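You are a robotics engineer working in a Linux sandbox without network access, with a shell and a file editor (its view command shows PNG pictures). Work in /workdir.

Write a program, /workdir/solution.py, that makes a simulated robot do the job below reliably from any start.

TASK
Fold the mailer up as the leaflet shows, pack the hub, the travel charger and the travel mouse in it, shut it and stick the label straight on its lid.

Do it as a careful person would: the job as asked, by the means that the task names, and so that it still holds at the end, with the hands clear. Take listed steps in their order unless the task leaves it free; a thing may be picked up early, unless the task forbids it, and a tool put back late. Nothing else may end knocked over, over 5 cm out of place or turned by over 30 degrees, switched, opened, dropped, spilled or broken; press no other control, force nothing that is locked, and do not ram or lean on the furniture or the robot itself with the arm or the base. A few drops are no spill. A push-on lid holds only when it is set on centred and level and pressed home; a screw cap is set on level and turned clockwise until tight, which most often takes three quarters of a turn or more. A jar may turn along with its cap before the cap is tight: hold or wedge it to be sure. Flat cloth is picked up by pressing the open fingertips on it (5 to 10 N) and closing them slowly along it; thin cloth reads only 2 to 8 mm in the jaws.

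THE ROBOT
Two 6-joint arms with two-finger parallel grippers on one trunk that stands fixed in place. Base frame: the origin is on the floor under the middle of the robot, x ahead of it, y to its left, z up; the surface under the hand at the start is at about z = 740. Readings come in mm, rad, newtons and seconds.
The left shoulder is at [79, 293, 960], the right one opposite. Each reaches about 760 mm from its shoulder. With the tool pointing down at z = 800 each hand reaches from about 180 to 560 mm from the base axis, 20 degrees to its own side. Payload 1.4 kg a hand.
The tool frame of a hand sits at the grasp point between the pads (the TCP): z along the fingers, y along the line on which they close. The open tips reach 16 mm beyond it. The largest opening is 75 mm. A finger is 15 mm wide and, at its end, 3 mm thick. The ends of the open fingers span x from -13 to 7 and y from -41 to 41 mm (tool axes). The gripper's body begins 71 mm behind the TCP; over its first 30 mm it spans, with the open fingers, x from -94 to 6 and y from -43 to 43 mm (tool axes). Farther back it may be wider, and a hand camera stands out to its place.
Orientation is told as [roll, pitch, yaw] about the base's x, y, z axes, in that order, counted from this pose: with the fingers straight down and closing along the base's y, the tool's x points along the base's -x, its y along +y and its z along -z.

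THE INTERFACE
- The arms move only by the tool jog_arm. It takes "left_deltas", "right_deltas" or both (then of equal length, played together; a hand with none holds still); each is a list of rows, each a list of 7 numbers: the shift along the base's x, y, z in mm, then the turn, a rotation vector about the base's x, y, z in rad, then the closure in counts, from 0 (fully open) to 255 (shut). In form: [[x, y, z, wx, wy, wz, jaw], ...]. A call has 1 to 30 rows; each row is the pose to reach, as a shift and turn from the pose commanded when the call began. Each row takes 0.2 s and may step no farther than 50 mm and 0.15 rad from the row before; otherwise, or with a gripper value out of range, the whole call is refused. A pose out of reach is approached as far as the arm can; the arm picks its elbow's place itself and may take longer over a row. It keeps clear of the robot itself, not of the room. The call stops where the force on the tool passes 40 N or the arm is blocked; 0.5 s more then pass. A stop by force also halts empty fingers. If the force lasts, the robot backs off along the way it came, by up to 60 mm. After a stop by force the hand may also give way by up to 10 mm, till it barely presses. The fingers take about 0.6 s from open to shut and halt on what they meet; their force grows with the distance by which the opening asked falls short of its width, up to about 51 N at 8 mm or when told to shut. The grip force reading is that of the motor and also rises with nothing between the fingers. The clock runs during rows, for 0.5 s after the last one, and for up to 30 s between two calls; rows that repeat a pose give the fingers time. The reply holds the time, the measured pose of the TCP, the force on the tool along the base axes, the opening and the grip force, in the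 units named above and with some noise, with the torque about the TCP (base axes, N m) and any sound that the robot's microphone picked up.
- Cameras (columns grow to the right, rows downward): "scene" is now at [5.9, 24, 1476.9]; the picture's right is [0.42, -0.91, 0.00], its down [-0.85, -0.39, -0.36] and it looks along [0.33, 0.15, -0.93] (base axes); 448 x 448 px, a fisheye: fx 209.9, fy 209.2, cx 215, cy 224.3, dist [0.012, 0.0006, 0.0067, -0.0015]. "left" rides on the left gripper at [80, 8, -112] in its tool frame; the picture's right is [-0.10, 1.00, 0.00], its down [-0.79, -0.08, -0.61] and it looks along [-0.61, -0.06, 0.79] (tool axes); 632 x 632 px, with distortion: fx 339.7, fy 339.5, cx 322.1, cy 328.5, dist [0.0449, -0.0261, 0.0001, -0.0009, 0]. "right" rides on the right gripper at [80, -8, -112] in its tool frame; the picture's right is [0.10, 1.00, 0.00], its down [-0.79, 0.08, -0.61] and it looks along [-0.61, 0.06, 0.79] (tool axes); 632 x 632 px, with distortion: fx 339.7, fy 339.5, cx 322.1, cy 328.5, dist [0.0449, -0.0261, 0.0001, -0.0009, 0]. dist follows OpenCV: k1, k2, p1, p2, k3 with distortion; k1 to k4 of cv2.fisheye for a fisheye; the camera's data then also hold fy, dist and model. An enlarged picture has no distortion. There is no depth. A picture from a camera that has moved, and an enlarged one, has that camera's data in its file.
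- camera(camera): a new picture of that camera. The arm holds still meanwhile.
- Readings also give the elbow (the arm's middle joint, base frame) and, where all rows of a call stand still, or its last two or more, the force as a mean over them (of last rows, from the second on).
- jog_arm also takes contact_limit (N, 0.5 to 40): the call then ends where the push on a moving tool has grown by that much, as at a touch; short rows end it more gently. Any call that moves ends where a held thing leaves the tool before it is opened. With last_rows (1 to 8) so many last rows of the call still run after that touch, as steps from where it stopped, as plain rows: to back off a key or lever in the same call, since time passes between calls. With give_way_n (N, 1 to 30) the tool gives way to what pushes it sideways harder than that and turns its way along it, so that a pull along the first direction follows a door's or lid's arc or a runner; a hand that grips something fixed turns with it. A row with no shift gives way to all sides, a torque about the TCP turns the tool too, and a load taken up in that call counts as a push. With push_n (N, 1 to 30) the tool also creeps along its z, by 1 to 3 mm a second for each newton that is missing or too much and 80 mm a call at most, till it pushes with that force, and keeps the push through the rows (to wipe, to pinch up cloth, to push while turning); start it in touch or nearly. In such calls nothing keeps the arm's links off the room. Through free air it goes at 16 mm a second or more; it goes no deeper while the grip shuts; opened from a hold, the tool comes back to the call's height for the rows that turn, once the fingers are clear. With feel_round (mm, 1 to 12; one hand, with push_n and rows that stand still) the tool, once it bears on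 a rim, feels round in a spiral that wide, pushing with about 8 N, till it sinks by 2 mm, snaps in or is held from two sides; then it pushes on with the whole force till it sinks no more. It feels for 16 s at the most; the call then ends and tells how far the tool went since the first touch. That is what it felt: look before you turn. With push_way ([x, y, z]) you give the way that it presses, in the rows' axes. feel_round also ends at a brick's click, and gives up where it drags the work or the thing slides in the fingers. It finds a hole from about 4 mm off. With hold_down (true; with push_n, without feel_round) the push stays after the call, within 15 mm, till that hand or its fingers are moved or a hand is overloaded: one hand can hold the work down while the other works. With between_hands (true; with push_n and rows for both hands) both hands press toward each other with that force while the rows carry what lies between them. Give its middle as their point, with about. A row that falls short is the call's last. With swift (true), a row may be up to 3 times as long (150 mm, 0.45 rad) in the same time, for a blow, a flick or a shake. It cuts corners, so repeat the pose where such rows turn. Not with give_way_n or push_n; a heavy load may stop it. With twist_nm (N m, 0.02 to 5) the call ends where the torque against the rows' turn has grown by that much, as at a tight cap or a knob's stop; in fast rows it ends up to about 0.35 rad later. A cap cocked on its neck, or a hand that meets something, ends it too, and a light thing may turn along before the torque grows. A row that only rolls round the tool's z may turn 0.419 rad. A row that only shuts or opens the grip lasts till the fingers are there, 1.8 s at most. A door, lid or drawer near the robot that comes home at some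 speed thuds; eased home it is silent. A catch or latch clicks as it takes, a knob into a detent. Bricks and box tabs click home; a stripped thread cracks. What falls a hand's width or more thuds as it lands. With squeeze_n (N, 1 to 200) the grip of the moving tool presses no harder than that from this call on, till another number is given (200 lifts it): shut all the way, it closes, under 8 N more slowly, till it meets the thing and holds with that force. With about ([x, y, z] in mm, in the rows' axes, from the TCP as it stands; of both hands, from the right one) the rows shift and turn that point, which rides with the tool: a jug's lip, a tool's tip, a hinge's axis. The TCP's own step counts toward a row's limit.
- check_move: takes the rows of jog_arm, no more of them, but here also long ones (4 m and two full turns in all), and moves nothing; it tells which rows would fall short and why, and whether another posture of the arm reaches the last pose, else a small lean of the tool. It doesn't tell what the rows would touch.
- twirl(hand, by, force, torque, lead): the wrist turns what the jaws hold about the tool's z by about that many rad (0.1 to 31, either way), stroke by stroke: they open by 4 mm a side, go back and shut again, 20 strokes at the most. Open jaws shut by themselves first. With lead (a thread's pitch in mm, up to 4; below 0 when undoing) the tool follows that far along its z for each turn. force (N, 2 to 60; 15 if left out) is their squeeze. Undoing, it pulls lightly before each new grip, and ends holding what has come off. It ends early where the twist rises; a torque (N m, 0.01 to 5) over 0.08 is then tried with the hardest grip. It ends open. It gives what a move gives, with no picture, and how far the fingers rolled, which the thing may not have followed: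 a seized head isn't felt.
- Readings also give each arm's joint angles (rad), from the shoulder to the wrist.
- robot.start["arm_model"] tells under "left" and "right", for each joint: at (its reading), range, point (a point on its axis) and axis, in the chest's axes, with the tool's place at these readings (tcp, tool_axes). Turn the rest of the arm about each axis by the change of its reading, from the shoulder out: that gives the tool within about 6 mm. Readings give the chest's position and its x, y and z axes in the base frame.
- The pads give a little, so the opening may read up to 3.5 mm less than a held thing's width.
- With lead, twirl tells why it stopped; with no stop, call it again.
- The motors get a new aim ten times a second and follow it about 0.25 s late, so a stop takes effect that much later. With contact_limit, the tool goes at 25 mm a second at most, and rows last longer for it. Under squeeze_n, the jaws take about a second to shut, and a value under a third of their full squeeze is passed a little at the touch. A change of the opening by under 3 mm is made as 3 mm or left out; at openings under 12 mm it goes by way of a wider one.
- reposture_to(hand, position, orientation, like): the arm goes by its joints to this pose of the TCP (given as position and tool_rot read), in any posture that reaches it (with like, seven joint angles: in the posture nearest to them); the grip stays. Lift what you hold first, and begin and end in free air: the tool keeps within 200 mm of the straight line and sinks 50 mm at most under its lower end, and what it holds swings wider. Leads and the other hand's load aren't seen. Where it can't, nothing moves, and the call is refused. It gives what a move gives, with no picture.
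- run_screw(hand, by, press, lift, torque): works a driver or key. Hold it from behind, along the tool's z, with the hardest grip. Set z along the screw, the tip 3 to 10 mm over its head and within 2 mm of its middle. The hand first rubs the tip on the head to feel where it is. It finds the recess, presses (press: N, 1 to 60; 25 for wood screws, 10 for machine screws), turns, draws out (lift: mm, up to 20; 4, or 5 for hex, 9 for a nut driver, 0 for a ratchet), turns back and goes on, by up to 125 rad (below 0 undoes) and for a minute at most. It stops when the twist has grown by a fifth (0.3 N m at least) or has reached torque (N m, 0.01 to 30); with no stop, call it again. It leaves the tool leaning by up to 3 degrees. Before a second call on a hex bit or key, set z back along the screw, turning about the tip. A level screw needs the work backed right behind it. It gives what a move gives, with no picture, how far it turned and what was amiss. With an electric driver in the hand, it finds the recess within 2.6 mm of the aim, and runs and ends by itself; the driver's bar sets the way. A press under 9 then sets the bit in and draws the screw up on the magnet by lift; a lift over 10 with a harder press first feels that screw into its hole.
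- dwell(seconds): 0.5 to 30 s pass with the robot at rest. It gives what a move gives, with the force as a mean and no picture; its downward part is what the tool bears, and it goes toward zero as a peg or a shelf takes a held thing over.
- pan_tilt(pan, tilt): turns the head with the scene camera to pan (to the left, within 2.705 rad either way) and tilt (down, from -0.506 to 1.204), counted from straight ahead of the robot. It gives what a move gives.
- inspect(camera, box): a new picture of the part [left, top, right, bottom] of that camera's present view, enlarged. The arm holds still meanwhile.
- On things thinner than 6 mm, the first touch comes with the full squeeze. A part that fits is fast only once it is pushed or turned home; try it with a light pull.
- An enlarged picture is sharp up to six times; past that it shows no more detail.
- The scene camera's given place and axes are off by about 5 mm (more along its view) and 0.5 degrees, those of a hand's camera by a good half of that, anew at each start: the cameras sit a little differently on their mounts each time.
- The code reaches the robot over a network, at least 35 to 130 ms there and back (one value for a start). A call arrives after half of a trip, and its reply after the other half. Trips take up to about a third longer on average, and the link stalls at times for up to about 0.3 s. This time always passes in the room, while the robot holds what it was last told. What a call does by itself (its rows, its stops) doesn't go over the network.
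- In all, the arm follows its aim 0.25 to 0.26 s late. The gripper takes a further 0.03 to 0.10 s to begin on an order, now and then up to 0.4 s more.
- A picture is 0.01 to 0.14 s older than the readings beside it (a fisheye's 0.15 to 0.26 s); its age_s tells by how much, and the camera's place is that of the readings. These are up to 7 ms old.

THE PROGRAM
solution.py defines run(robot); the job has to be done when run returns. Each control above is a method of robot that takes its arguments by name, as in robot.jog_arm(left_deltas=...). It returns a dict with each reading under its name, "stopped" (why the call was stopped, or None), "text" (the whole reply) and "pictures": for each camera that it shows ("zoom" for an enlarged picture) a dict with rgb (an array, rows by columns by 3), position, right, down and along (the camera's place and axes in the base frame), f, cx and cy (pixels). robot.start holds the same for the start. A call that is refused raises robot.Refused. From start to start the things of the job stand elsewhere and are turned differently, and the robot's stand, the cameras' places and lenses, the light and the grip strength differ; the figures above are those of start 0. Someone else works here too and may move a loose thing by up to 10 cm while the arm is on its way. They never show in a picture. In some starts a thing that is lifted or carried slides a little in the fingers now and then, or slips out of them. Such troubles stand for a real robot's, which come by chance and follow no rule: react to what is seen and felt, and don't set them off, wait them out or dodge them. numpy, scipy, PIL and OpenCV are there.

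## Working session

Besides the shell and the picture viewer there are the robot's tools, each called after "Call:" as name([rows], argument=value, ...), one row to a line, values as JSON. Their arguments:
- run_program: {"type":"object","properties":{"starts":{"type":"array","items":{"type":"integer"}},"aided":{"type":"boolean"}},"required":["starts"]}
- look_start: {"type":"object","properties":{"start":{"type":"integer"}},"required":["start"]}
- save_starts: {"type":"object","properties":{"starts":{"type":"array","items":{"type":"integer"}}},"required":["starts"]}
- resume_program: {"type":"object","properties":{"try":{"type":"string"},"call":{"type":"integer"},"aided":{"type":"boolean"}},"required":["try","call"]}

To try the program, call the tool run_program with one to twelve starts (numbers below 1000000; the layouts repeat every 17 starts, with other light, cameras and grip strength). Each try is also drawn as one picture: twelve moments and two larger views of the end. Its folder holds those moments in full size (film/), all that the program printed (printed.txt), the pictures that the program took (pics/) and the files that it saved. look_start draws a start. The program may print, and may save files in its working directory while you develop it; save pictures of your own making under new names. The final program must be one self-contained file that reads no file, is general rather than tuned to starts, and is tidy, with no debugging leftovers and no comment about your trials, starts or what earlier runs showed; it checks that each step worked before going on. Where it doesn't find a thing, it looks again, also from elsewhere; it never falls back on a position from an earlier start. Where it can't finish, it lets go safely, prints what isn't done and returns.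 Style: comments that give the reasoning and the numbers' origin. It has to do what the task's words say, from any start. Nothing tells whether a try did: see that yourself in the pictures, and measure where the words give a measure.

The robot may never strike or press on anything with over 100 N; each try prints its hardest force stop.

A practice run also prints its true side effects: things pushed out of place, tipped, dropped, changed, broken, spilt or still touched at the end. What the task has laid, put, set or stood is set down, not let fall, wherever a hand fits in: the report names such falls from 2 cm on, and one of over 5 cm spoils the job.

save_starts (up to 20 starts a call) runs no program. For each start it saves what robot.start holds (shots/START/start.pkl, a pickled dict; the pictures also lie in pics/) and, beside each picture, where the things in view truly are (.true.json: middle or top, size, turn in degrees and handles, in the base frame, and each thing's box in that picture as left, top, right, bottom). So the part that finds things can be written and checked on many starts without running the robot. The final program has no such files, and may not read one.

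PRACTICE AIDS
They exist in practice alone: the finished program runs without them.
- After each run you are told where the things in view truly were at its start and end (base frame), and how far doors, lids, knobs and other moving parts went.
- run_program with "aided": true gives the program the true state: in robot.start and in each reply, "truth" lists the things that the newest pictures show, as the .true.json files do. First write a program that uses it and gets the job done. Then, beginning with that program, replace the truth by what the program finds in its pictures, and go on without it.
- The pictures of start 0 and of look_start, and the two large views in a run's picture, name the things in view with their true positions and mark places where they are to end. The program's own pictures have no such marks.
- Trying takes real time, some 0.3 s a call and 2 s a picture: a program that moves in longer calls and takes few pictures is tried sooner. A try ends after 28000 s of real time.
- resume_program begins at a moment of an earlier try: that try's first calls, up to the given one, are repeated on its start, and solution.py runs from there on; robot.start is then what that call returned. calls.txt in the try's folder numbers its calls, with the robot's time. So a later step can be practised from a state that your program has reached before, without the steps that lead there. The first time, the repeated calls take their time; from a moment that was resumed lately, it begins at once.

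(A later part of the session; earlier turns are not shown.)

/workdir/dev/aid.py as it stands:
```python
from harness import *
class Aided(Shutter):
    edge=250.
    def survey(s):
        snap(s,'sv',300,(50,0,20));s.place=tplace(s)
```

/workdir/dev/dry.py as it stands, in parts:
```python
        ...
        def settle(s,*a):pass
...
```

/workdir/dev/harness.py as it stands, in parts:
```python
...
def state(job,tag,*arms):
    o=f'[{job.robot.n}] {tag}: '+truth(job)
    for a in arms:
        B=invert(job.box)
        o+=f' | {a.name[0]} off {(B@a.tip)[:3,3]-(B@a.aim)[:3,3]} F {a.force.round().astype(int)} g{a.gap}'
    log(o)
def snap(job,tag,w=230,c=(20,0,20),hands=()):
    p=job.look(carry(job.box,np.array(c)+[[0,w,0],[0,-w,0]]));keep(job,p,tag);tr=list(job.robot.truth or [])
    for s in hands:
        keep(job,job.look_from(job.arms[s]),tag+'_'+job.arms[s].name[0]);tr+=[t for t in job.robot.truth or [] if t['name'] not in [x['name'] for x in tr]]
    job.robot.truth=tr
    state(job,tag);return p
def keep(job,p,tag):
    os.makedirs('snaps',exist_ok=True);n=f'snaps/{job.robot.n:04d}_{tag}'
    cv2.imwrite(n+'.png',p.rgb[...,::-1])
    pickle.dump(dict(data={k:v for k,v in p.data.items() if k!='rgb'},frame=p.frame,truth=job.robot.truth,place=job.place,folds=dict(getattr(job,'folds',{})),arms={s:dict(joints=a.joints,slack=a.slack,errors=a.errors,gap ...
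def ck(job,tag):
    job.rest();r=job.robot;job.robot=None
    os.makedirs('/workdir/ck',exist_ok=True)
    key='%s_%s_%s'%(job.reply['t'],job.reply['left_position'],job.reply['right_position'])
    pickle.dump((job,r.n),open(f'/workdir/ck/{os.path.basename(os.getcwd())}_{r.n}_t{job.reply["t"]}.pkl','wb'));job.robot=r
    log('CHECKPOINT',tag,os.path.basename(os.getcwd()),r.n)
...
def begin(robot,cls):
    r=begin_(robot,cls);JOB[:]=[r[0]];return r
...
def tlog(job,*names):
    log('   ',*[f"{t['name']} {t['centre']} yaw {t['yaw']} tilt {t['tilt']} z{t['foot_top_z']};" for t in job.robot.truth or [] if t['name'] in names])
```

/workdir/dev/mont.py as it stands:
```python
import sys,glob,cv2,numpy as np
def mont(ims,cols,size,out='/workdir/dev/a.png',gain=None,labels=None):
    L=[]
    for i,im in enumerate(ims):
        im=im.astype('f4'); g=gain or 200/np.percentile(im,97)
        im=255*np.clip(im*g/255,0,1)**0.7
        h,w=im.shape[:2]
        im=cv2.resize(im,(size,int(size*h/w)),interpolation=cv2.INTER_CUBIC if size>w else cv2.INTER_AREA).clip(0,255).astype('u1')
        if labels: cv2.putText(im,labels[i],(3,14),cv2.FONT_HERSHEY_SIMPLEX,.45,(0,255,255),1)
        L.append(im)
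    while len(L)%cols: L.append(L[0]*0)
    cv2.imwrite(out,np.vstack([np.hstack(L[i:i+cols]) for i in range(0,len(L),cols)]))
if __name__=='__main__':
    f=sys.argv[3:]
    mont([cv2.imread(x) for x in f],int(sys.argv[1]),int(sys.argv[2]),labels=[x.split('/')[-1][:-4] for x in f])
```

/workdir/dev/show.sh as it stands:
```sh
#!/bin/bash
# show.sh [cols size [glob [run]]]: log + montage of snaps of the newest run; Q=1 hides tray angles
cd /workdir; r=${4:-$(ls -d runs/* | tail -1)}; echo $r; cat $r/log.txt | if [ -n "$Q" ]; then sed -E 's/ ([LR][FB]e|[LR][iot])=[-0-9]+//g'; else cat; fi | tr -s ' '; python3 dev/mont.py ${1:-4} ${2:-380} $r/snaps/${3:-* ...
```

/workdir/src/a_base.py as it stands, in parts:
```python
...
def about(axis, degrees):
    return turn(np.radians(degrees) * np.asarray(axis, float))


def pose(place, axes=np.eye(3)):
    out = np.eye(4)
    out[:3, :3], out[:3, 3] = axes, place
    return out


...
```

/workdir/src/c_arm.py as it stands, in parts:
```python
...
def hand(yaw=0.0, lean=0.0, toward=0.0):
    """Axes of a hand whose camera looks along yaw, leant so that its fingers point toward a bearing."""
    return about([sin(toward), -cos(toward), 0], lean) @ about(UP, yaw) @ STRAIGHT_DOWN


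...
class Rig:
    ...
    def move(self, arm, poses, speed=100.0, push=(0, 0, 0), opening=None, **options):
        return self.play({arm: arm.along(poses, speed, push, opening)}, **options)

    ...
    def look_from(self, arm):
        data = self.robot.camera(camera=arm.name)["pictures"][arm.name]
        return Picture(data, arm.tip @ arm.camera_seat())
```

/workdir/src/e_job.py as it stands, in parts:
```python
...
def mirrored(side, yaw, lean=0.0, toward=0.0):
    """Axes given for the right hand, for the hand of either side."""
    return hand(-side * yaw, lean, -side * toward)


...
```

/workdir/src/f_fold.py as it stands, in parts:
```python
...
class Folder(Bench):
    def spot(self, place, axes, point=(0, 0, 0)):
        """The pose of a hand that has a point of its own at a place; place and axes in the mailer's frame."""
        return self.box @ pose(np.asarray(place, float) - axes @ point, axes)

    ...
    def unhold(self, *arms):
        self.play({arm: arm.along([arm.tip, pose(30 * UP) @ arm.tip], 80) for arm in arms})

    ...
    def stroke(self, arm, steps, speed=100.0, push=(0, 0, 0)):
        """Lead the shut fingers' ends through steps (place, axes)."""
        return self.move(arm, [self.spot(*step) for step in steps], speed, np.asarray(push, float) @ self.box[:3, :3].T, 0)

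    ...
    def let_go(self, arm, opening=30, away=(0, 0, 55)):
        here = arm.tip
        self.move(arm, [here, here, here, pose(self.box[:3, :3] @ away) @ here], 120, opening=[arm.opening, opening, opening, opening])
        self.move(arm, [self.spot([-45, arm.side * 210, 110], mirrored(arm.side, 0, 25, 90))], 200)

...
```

Call:
resume_program(try="065_start1", call=323, aided=true)

```text
start 1: the program ran to its end; ended at 601 s after 28 calls; force stops 0; side effects: kit label is still touched; picture: runs/073_start1/film.png
truly, at the start (base frame, mm): mailer middle [419.0, 37.0, 741.0], turned -91.0 degrees; hub middle [558.0, 265.0, 748.0], turned -106.0 degrees; mailer inside top [423.0, 37.0, 743.0], turned -91.0 degrees; travel charger middle [346.0, -248.0, 751.0], turned -26.0 degrees; travel mouse middle [473.0, 427.0, 752.0], turned -119.0 degrees; label middle [657.0, -173.0, 815.0], turned -52.0 degrees; mailer right front ear middle [333.0, -86.0, 741.0], turned to -0.0 degrees (shut 90.0, open 0.0); mailer right wall top middle [416.0, -127.0, 741.0], turned to 0.0 degrees (shut 90.0, open 0.0); mailer right outer wall middle [417.0, -95.0, 741.0], turned to -0.0 degrees (shut 90.0, open 0.0); mailer right inner wall middle [416.0, -158.0, 741.0], turned to 0.0 degrees (shut 90.0, open 0.0); mailer left front ear middle [337.0, 163.0, 741.0], turned to -0.0 degrees (shut 90.0, open 0.0); mailer front wall middle [334.0, 39.0, 741.0], turned to 0.0 degrees (shut 90.0, open 0.0); mailer left outer wall middle [421.0, 169.0, 741.0], turned to -0.0 degrees (shut 90.0, open 0.0); mailer left wall top middle [421.0, 201.0, 741.0], turned to 0.0 degrees (shut 90.0, open 0.0); mailer left inner wall middle [421.0, 232.0, 741.0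], turned to 0.0 degrees (shut 90.0, open 0.0); mailer right back ear middle [500.0, -89.0, 741.0], turned to 0.0 degrees (shut 90.0, open 0.0)
truly, at the end (base frame, mm): mailer middle [350.0, -11.0, 741.0], turned -87.0 degrees; hub middle [558.0, 265.0, 748.0], turned -106.0 degrees; travel charger middle [349.0, -255.0, 751.0], turned -3.0 degrees; travel mouse middle [473.0, 427.0, 752.0], turned -119.0 degrees; label middle [341.0, -32.0, 883.0], turned -93.0 degrees; mailer lid middle [350.0, -11.0, 796.0], turned to 91.1 degrees (shut 90.0, open 0.0); mailer left wall top middle [345.0, 89.0, 799.0], turned to 80.5 degrees (shut 90.0, open 0.0); mailer front wall middle [293.0, -14.0, 770.0], turned to 89.1 degrees (shut 90.0, open 0.0); mailer tuck flap middle [296.0, -14.0, 769.0], turned to 88.5 degrees (shut 90.0, open 0.0); mailer left outer wall middle [345.0, 92.0, 770.0], turned to 89.6 degrees (shut 90.0, open 0.0); mailer left inner wall middle [345.0, 85.0, 772.0], turned to 98.6 degrees (shut 90.0, open 0.0); mailer left lid wing middle [345.0, 81.0, 775.0], turned to 88.9 degrees (shut 90.0, open 0.0); mailer right wall top middle [355.0, -111.0, 799.0], turned to 81.1 degrees (shut 90.0, open 0.0); mailer back wall middle [406.0, -8.0, 770.0], turned to 91.3 degrees (shut 90.0, open 0.0); mailer right lid wing middle [355.0, -103.0, 775.0], turned to 88.9 degrees (shut 90.0, open 0.0); mailer right inner wall middle [355.0, -107.0, 772.0], turned to 98.1 degrees (shut 90.0, open 0.0)
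truly, parts that move: mailer right front ear turns from 90 (shut) to 0 (open) degrees: -0 at the start, -0 to -0 on the way, -0 at the end; mailer right wall top turns from 90 (shut) to 0 (open) degrees: 0 at the start, 0 to 81.1 on the way, 81.1 at the end; mailer right outer wall turns from 90 (shut) to 0 (open) degrees: -0 at the start, -0 to 89.6 on the way, 89.6 at the end; mailer right inner wall turns from 90 (shut) to 0 (open) degrees: 0 at the start, 0 to 98.1 on the way, 98.1 at the end; mailer left front ear turns from 90 (shut) to 0 (open) degrees: -0 at the start, -0 to -0 on the way, -0 at the end; mailer front wall turns from 90 (shut) to 0 (open) degrees: 0 at the start, 0 to 89.1 on the way, 89.1 at the end; mailer left outer wall turns from 90 (shut) to 0 (open) degrees: -0 at the start, -0 to 89.6 on the way, 89.6 at the end; mailer left wall top turns from 90 (shut) to 0 (open) degrees: 0 at the start, 0 to 80.5 on the way, 80.5 at the end
```

```bash
cd /workdir && Q=1 dev/show.sh 5 300 '*[tplr0-9]'
```

```text
runs/073_start1
RESUMED /workdir/ck/065_start1_323_t572.0.pkl 572.0
[324] sv: box 350,-11,741 h3 F=89 Lw=89 Rw=89 lid=91 tuck=88
 label [659.0, -165.0, 823.0] yaw -57.0 tilt 0 z[814.0, 833.0];
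at [-27.6 41.7 84.5] [-26.3 41. 85.5] [-0.4 0.5 -1.4] 6.0
 label [659.0, -164.0, 824.0] yaw -57.0 tilt 0 z[814.0, 833.0];
shut [-28.8 41.8 82.9] [-27.3 41. 83.6] [-3.2 0. 1.7] 0.3
CHECKPOINT pinched 073_start1 333
 label [659.0, -164.0, 825.0] yaw -57.0 tilt 1 z[814.0, 837.0];
up8 [-28.4 42.2 86.3] [-25.3 41. 91.6] [ 3.8 -1.6 -4.9] 0.3
 label [660.0, -165.0, 829.0] yaw -57.0 tilt 8 z[814.0, 844.0];
up18 [-28. 40.9 93. ] [-22.3 38. 101.6] [-3.2 -0.6 -1.9] 0.3
 label [661.0, -165.0, 833.0] yaw -57.0 tilt 16 z[814.0, 852.0];
up30 [-27.6 37.9 100.4] [-19.3 32. 113.6] [-4.5 0.2 -1.5] 0.3
 label [673.0, -167.0, 844.0] yaw -57.0 tilt 27 z[815.0, 874.0];
up42 [-19.6 26.1 121.8] [-17.3 24. 125.6] [ 0.3 -0.1 -1.9] 0.3
 label [678.0, -172.0, 852.0] yaw -56.0 tilt 37 z[815.0, 890.0];
up56 [-16.3 17. 138. ] [-15.3 15. 139.6] [-0.3 0.2 -1.6] 0.3
 label [676.0, -179.0, 861.0] yaw -61.0 tilt 48 z[815.0, 908.0];
up75 [-15.5 7.6 156. ] [-15.3 5. 158.6] [ 0.2 0.3 -1.9] 0.3
 label [677.0, -193.0, 900.0] yaw -63.0 tilt 50 z[857.0, 943.0];
up110 [-17.8 0.9 192.3] [-17.3 -0. 193.6] [ 2.4 -1.5 -1.5] 0.3
CHECKPOINT peeled 073_start1 348
 label [340.0, -32.0, 883.0] yaw -93.0 tilt 49 z[845.0, 921.0];
over [-28.5 21.5 166.3] [-27.3 20. 166.6] [ 0.2 -2.9 0.6] 0.3
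CHECKPOINT over 073_start1 351
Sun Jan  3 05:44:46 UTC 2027
```

View /workdir/dev/a.png

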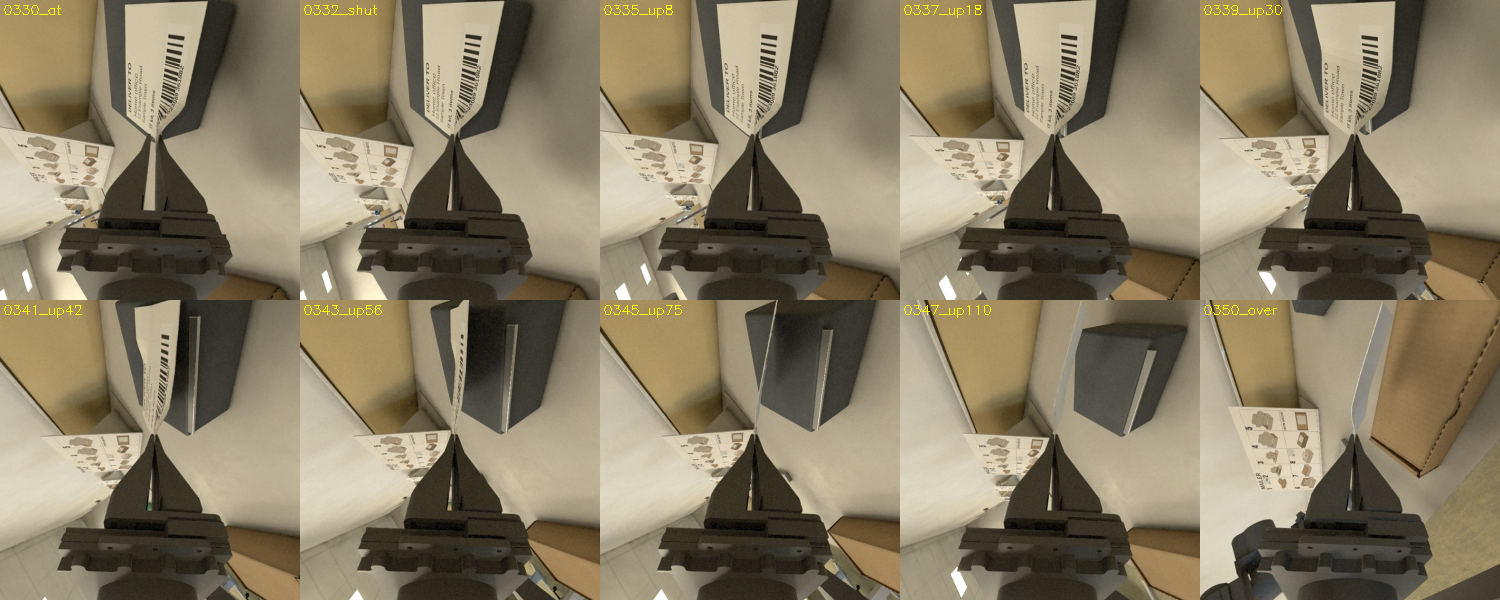

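```bash
cd /workdir && cp solution.py dev/label_pick.txt && cat > solution.py <<'E'
import sys;sys.path.insert(0,'/workdir/dev')
from aid import *
@safe
def run(robot):
    j,fresh=begin(robot,Aided);L,R=j.arms[LEFT],j.arms[RIGHT]
    def see(t):
        keep(j,j.look_from(R),t);tlog(j,'label');state(j,t,R)
    def lay(a,tilt=35,roll=0): return j.spot((45.5-60.7*cos(a)-15*cos(tilt),41-21,57.5+60.7*sin(a)+15*sin(tilt)),about([1,0,0],roll)@hand(90,90-tilt,0))
    j.move(R,[pose(15*UP)@lay(49,35,-6)],80);j.settle(R);see('near')
    j.move(R,[lay(45,35,-5),lay(30,35,-2)],30);see('a30')
    j.move(R,[lay(15),lay(2)],30);see('a0')
    ck(j,'laid')
    j.move(R,[pose([0,-6,0])@lay(2)],30);see('side')
    j.move(R,[lay(2)],30)
    ax=mirrored(LEFT,90,25,95)
    j.stroke(L,[((20,120,150),ax),((5,-21,100),ax),((0,-21,66),ax)],150);j.settle(L)
    j.stroke(L,[((0,-21,57),ax)],30,-5*UP);see('pinned')
    j.move(R,[lay(2),lay(2)@pose([0,0,-30])],40,opening=9);see('out')
    j.unhold(L);see('free')
    j.let_go(L,0,(0,50,30));j.let_go(R);snap(j,'sv',120,(0,0,57));tlog(j,'label')
    ck(j,'x')
E
```

```text
(no output)
```

Call:
resume_program(try="073_start1", call=351, aided=true)

```text
start 1: the program ran to its end; ended at 633 s after 25 calls; force stops 0; side effects: none; picture: runs/074_start1/film.png
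truly, at the start (base frame, mm): mailer middle [419.0, 37.0, 741.0], turned -91.0 degrees; hub middle [558.0, 265.0, 748.0], turned -106.0 degrees; mailer inside top [423.0, 37.0, 743.0], turned -91.0 degrees; travel charger middle [346.0, -248.0, 751.0], turned -26.0 degrees; travel mouse middle [473.0, 427.0, 752.0], turned -119.0 degrees; label middle [657.0, -173.0, 815.0], turned -52.0 degrees; mailer right front ear middle [333.0, -86.0, 741.0], turned to -0.0 degrees (shut 90.0, open 0.0); mailer right wall top middle [416.0, -127.0, 741.0], turned to 0.0 degrees (shut 90.0, open 0.0); mailer right outer wall middle [417.0, -95.0, 741.0], turned to -0.0 degrees (shut 90.0, open 0.0); mailer right inner wall middle [416.0, -158.0, 741.0], turned to 0.0 degrees (shut 90.0, open 0.0); mailer left front ear middle [337.0, 163.0, 741.0], turned to -0.0 degrees (shut 90.0, open 0.0); mailer front wall middle [334.0, 39.0, 741.0], turned to 0.0 degrees (shut 90.0, open 0.0); mailer left outer wall middle [421.0, 169.0, 741.0], turned to -0.0 degrees (shut 90.0, open 0.0); mailer left wall top middle [421.0, 201.0, 741.0], turned to 0.0 degrees (shut 90.0, open 0.0); mailer left inner wall middle [421.0, 232.0, 741.0], turned to 0.0 degrees (shut 90.0, open 0.0); mailer right back ear middle [500.0, -89.0, 741.0], turned to 0.0 degrees (shut 90.0, open 0.0)
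truly, at the end (base frame, mm): mailer middle [349.0, -11.0, 741.0], turned -87.0 degrees; hub middle [558.0, 265.0, 748.0], turned -106.0 degrees; travel charger middle [349.0, -255.0, 751.0], turned -3.0 degrees; travel mouse middle [473.0, 427.0, 752.0], turned -119.0 degrees; label middle [353.0, -35.0, 798.0], turned -87.0 degrees; mailer left wall top middle [344.0, 89.0, 799.0], turned to 80.5 degrees (shut 90.0, open 0.0); mailer right wall top middle [354.0, -111.0, 799.0], turned to 81.1 degrees (shut 90.0, open 0.0); mailer left front ear middle [312.0, 88.0, 769.0], turned to 89.5 degrees (shut 90.0, open 0.0); mailer left outer wall middle [344.0, 93.0, 770.0], turned to 89.6 degrees (shut 90.0, open 0.0); mailer right front ear middle [322.0, -112.0, 769.0], turned to 89.5 degrees (shut 90.0, open 0.0); mailer right outer wall middle [354.0, -114.0, 770.0], turned to 89.6 degrees (shut 90.0, open 0.0); mailer left inner wall middle [344.0, 85.0, 772.0], turned to 98.6 degrees (shut 90.0, open 0.0); mailer left lid wing middle [345.0, 81.0, 775.0], turned to 88.9 degrees (shut 90.0, open 0.0); mailer right inner wall middle [354.0, -107.0, 772.0], turned to 98.1 degrees (shut 90.0, open 0.0); mailer right lid wing middle [354.0, -103.0, 775.0], turned to 88.9 degrees (shut 90.0, open 0.0); mailer lid middle [349.0, -11.0, 796.0], turned to 91.2 degrees (shut 90.0, open 0.0)
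truly, parts that move: mailer right front ear turns from 90 (shut) to 0 (open) degrees: -0 at the start, -0 to 89.5 on the way, 89.5 at the end; mailer right wall top turns from 90 (shut) to 0 (open) degrees: 0 at the start, 0 to 81.1 on the way, 81.1 at the end; mailer right outer wall turns from 90 (shut) to 0 (open) degrees: -0 at the start, -0 to 89.6 on the way, 89.6 at the end; mailer right inner wall turns from 90 (shut) to 0 (open) degrees: 0 at the start, 0 to 98.1 on the way, 98.1 at the end; mailer left front ear turns from 90 (shut) to 0 (open) degrees: -0 at the start, -0 to 89.5 on the way, 89.5 at the end; mailer front wall turns from 90 (shut) to 0 (open) degrees: 0 at the start, 0 to 89.2 on the way, 89.2 at the end; mailer left outer wall turns from 90 (shut) to 0 (open) degrees: -0 at the start, -0 to 89.6 on the way, 89.6 at the end; mailer left wall top turns from 90 (shut) to 0 (open) degrees: 0 at the start, 0 to 80.5 on the way, 80.5 at the end
```

```bash
cd /workdir && Q=1 dev/show.sh 4 360
```

```text
runs/074_start1
RESUMED /workdir/ck/073_start1_351_t600.8.pkl 600.8
 label [363.0, -35.0, 849.0] yaw -94.0 tilt 46 z[814.0, 883.0];
[354] near: box 350,-11,741 h3 B=91 F=89 Lw=89 Rw=89 lid=91 tuck=88 | r off [ 0.1 -0.2 -0.1] F [-1 0 0] g0.3
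 label [359.0, -36.0, 825.0] yaw -90.0 tilt 32 z[800.0, 850.0];
[356] a30: box 350,-11,741 h3 B=91 F=89 Lw=89 lid=91 tuck=88 | r off [ 2.1 -0.4 2.7] F [0 0 1] g0.3
 label [355.0, -37.0, 810.0] yaw -87.0 tilt 6 z[800.0, 821.0];
[358] a0: box 350,-11,741 h3 B=91 F=89 Lw=89 lid=91 tuck=88 | r off [ 1.8 -1.3 2.6] F [1 0 1] g0.3
CHECKPOINT laid 074_start1 359
 label [354.0, -41.0, 809.0] yaw -87.0 tilt 4 z[799.0, 819.0];
[361] side: box 350,-11,741 h3 B=91 F=89 Lw=89 lid=91 tuck=88 | r off [ 1.3 -0.3 0.8] F [ 1 3 -2] g0.3
 label [354.0, -35.0, 806.0] yaw -87.0 tilt 2 z[796.0, 816.0];
[366] pinned: box 349,-11,741 h3 B=91 F=89 Lw=89 lid=91 tuck=88 | r off [ 1.1 -0.2 -3. ] F [ 2 -2 -2] g0.3
 label [353.0, -35.0, 800.0] yaw -87.0 tilt 2 z[796.0, 803.0];
[368] out: box 349,-11,741 h3 B=91 F=89 Lw=89 lid=91 tuck=88 | r off [ 2.3 -0.5 -0.9] F [ 1 -1 0] g8.6
 label [353.0, -35.0, 798.0] yaw -87.0 tilt 2 z[796.0, 801.0];
[370] free: box 349,-11,741 h3 B=91 F=89 Lw=89 lid=91 tuck=88 | r off [ 2.1 -0.7 -0.6] F [0 0 0] g8.6
[375] sv: box 349,-11,741 h3 F~89 Lw=89 Rw=89 lid=91
 label [353.0, -35.0, 798.0] yaw -87.0 tilt 2 z[796.0, 801.0];
CHECKPOINT x 074_start1 376
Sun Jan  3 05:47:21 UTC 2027
```

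View /workdir/dev/a.png

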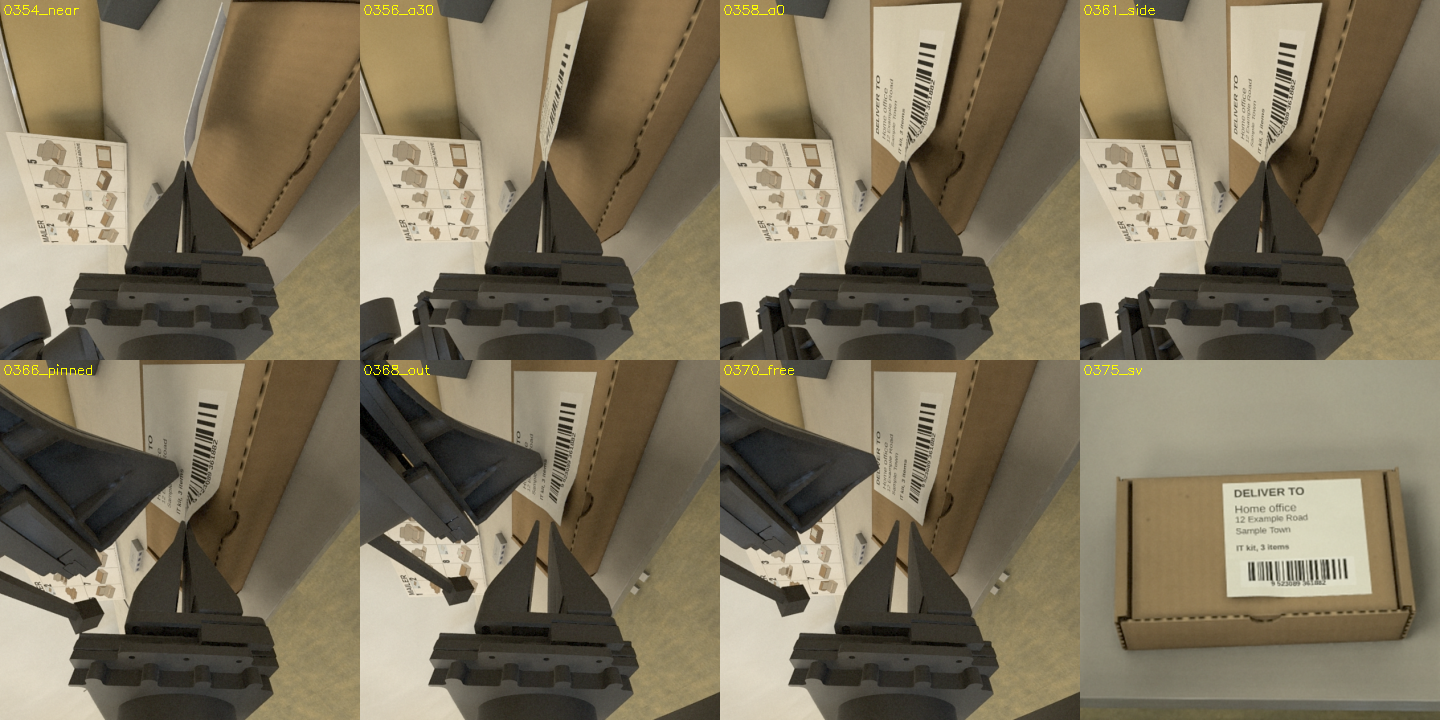

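```bash
cd /workdir && ls && wc -l src/*.py dev/*.py
```

```text
ck
dev
pics
runs
shots
solution.py
src
start0
  131 src/a_base.py
   75 src/b_card.py
  257 src/c_arm.py
  129 src/d_blank.py
   82 src/e_job.py
  254 src/f_fold.py
   77 src/g_shut.py
    5 dev/aid.py
   54 dev/dry.py
   15 dev/edge.py
   13 dev/geo.py
   98 dev/harness.py
   88 dev/kin.py
   26 dev/lay.py
   87 dev/model.py
   15 dev/mont.py
   14 dev/opt.py
    5 dev/rch.py
   10 dev/rect.py
   20 dev/t1.py
   12 dev/t10.py
    6 dev/t11.py
   10 dev/t12.py
   13 dev/t13.py
   15 dev/t14.py
    6 dev/t15.py
   17 dev/t16.py
   24 dev/t2.py
   42 dev/t3.py
   29 dev/t4.py
   16 dev/t5.py
   21 dev/t6.py
   17 dev/t7.py
   24 dev/t8.py
    4 dev/t9.py
   14 dev/tab.py
   56 dev/vis.py
 1781 total
```

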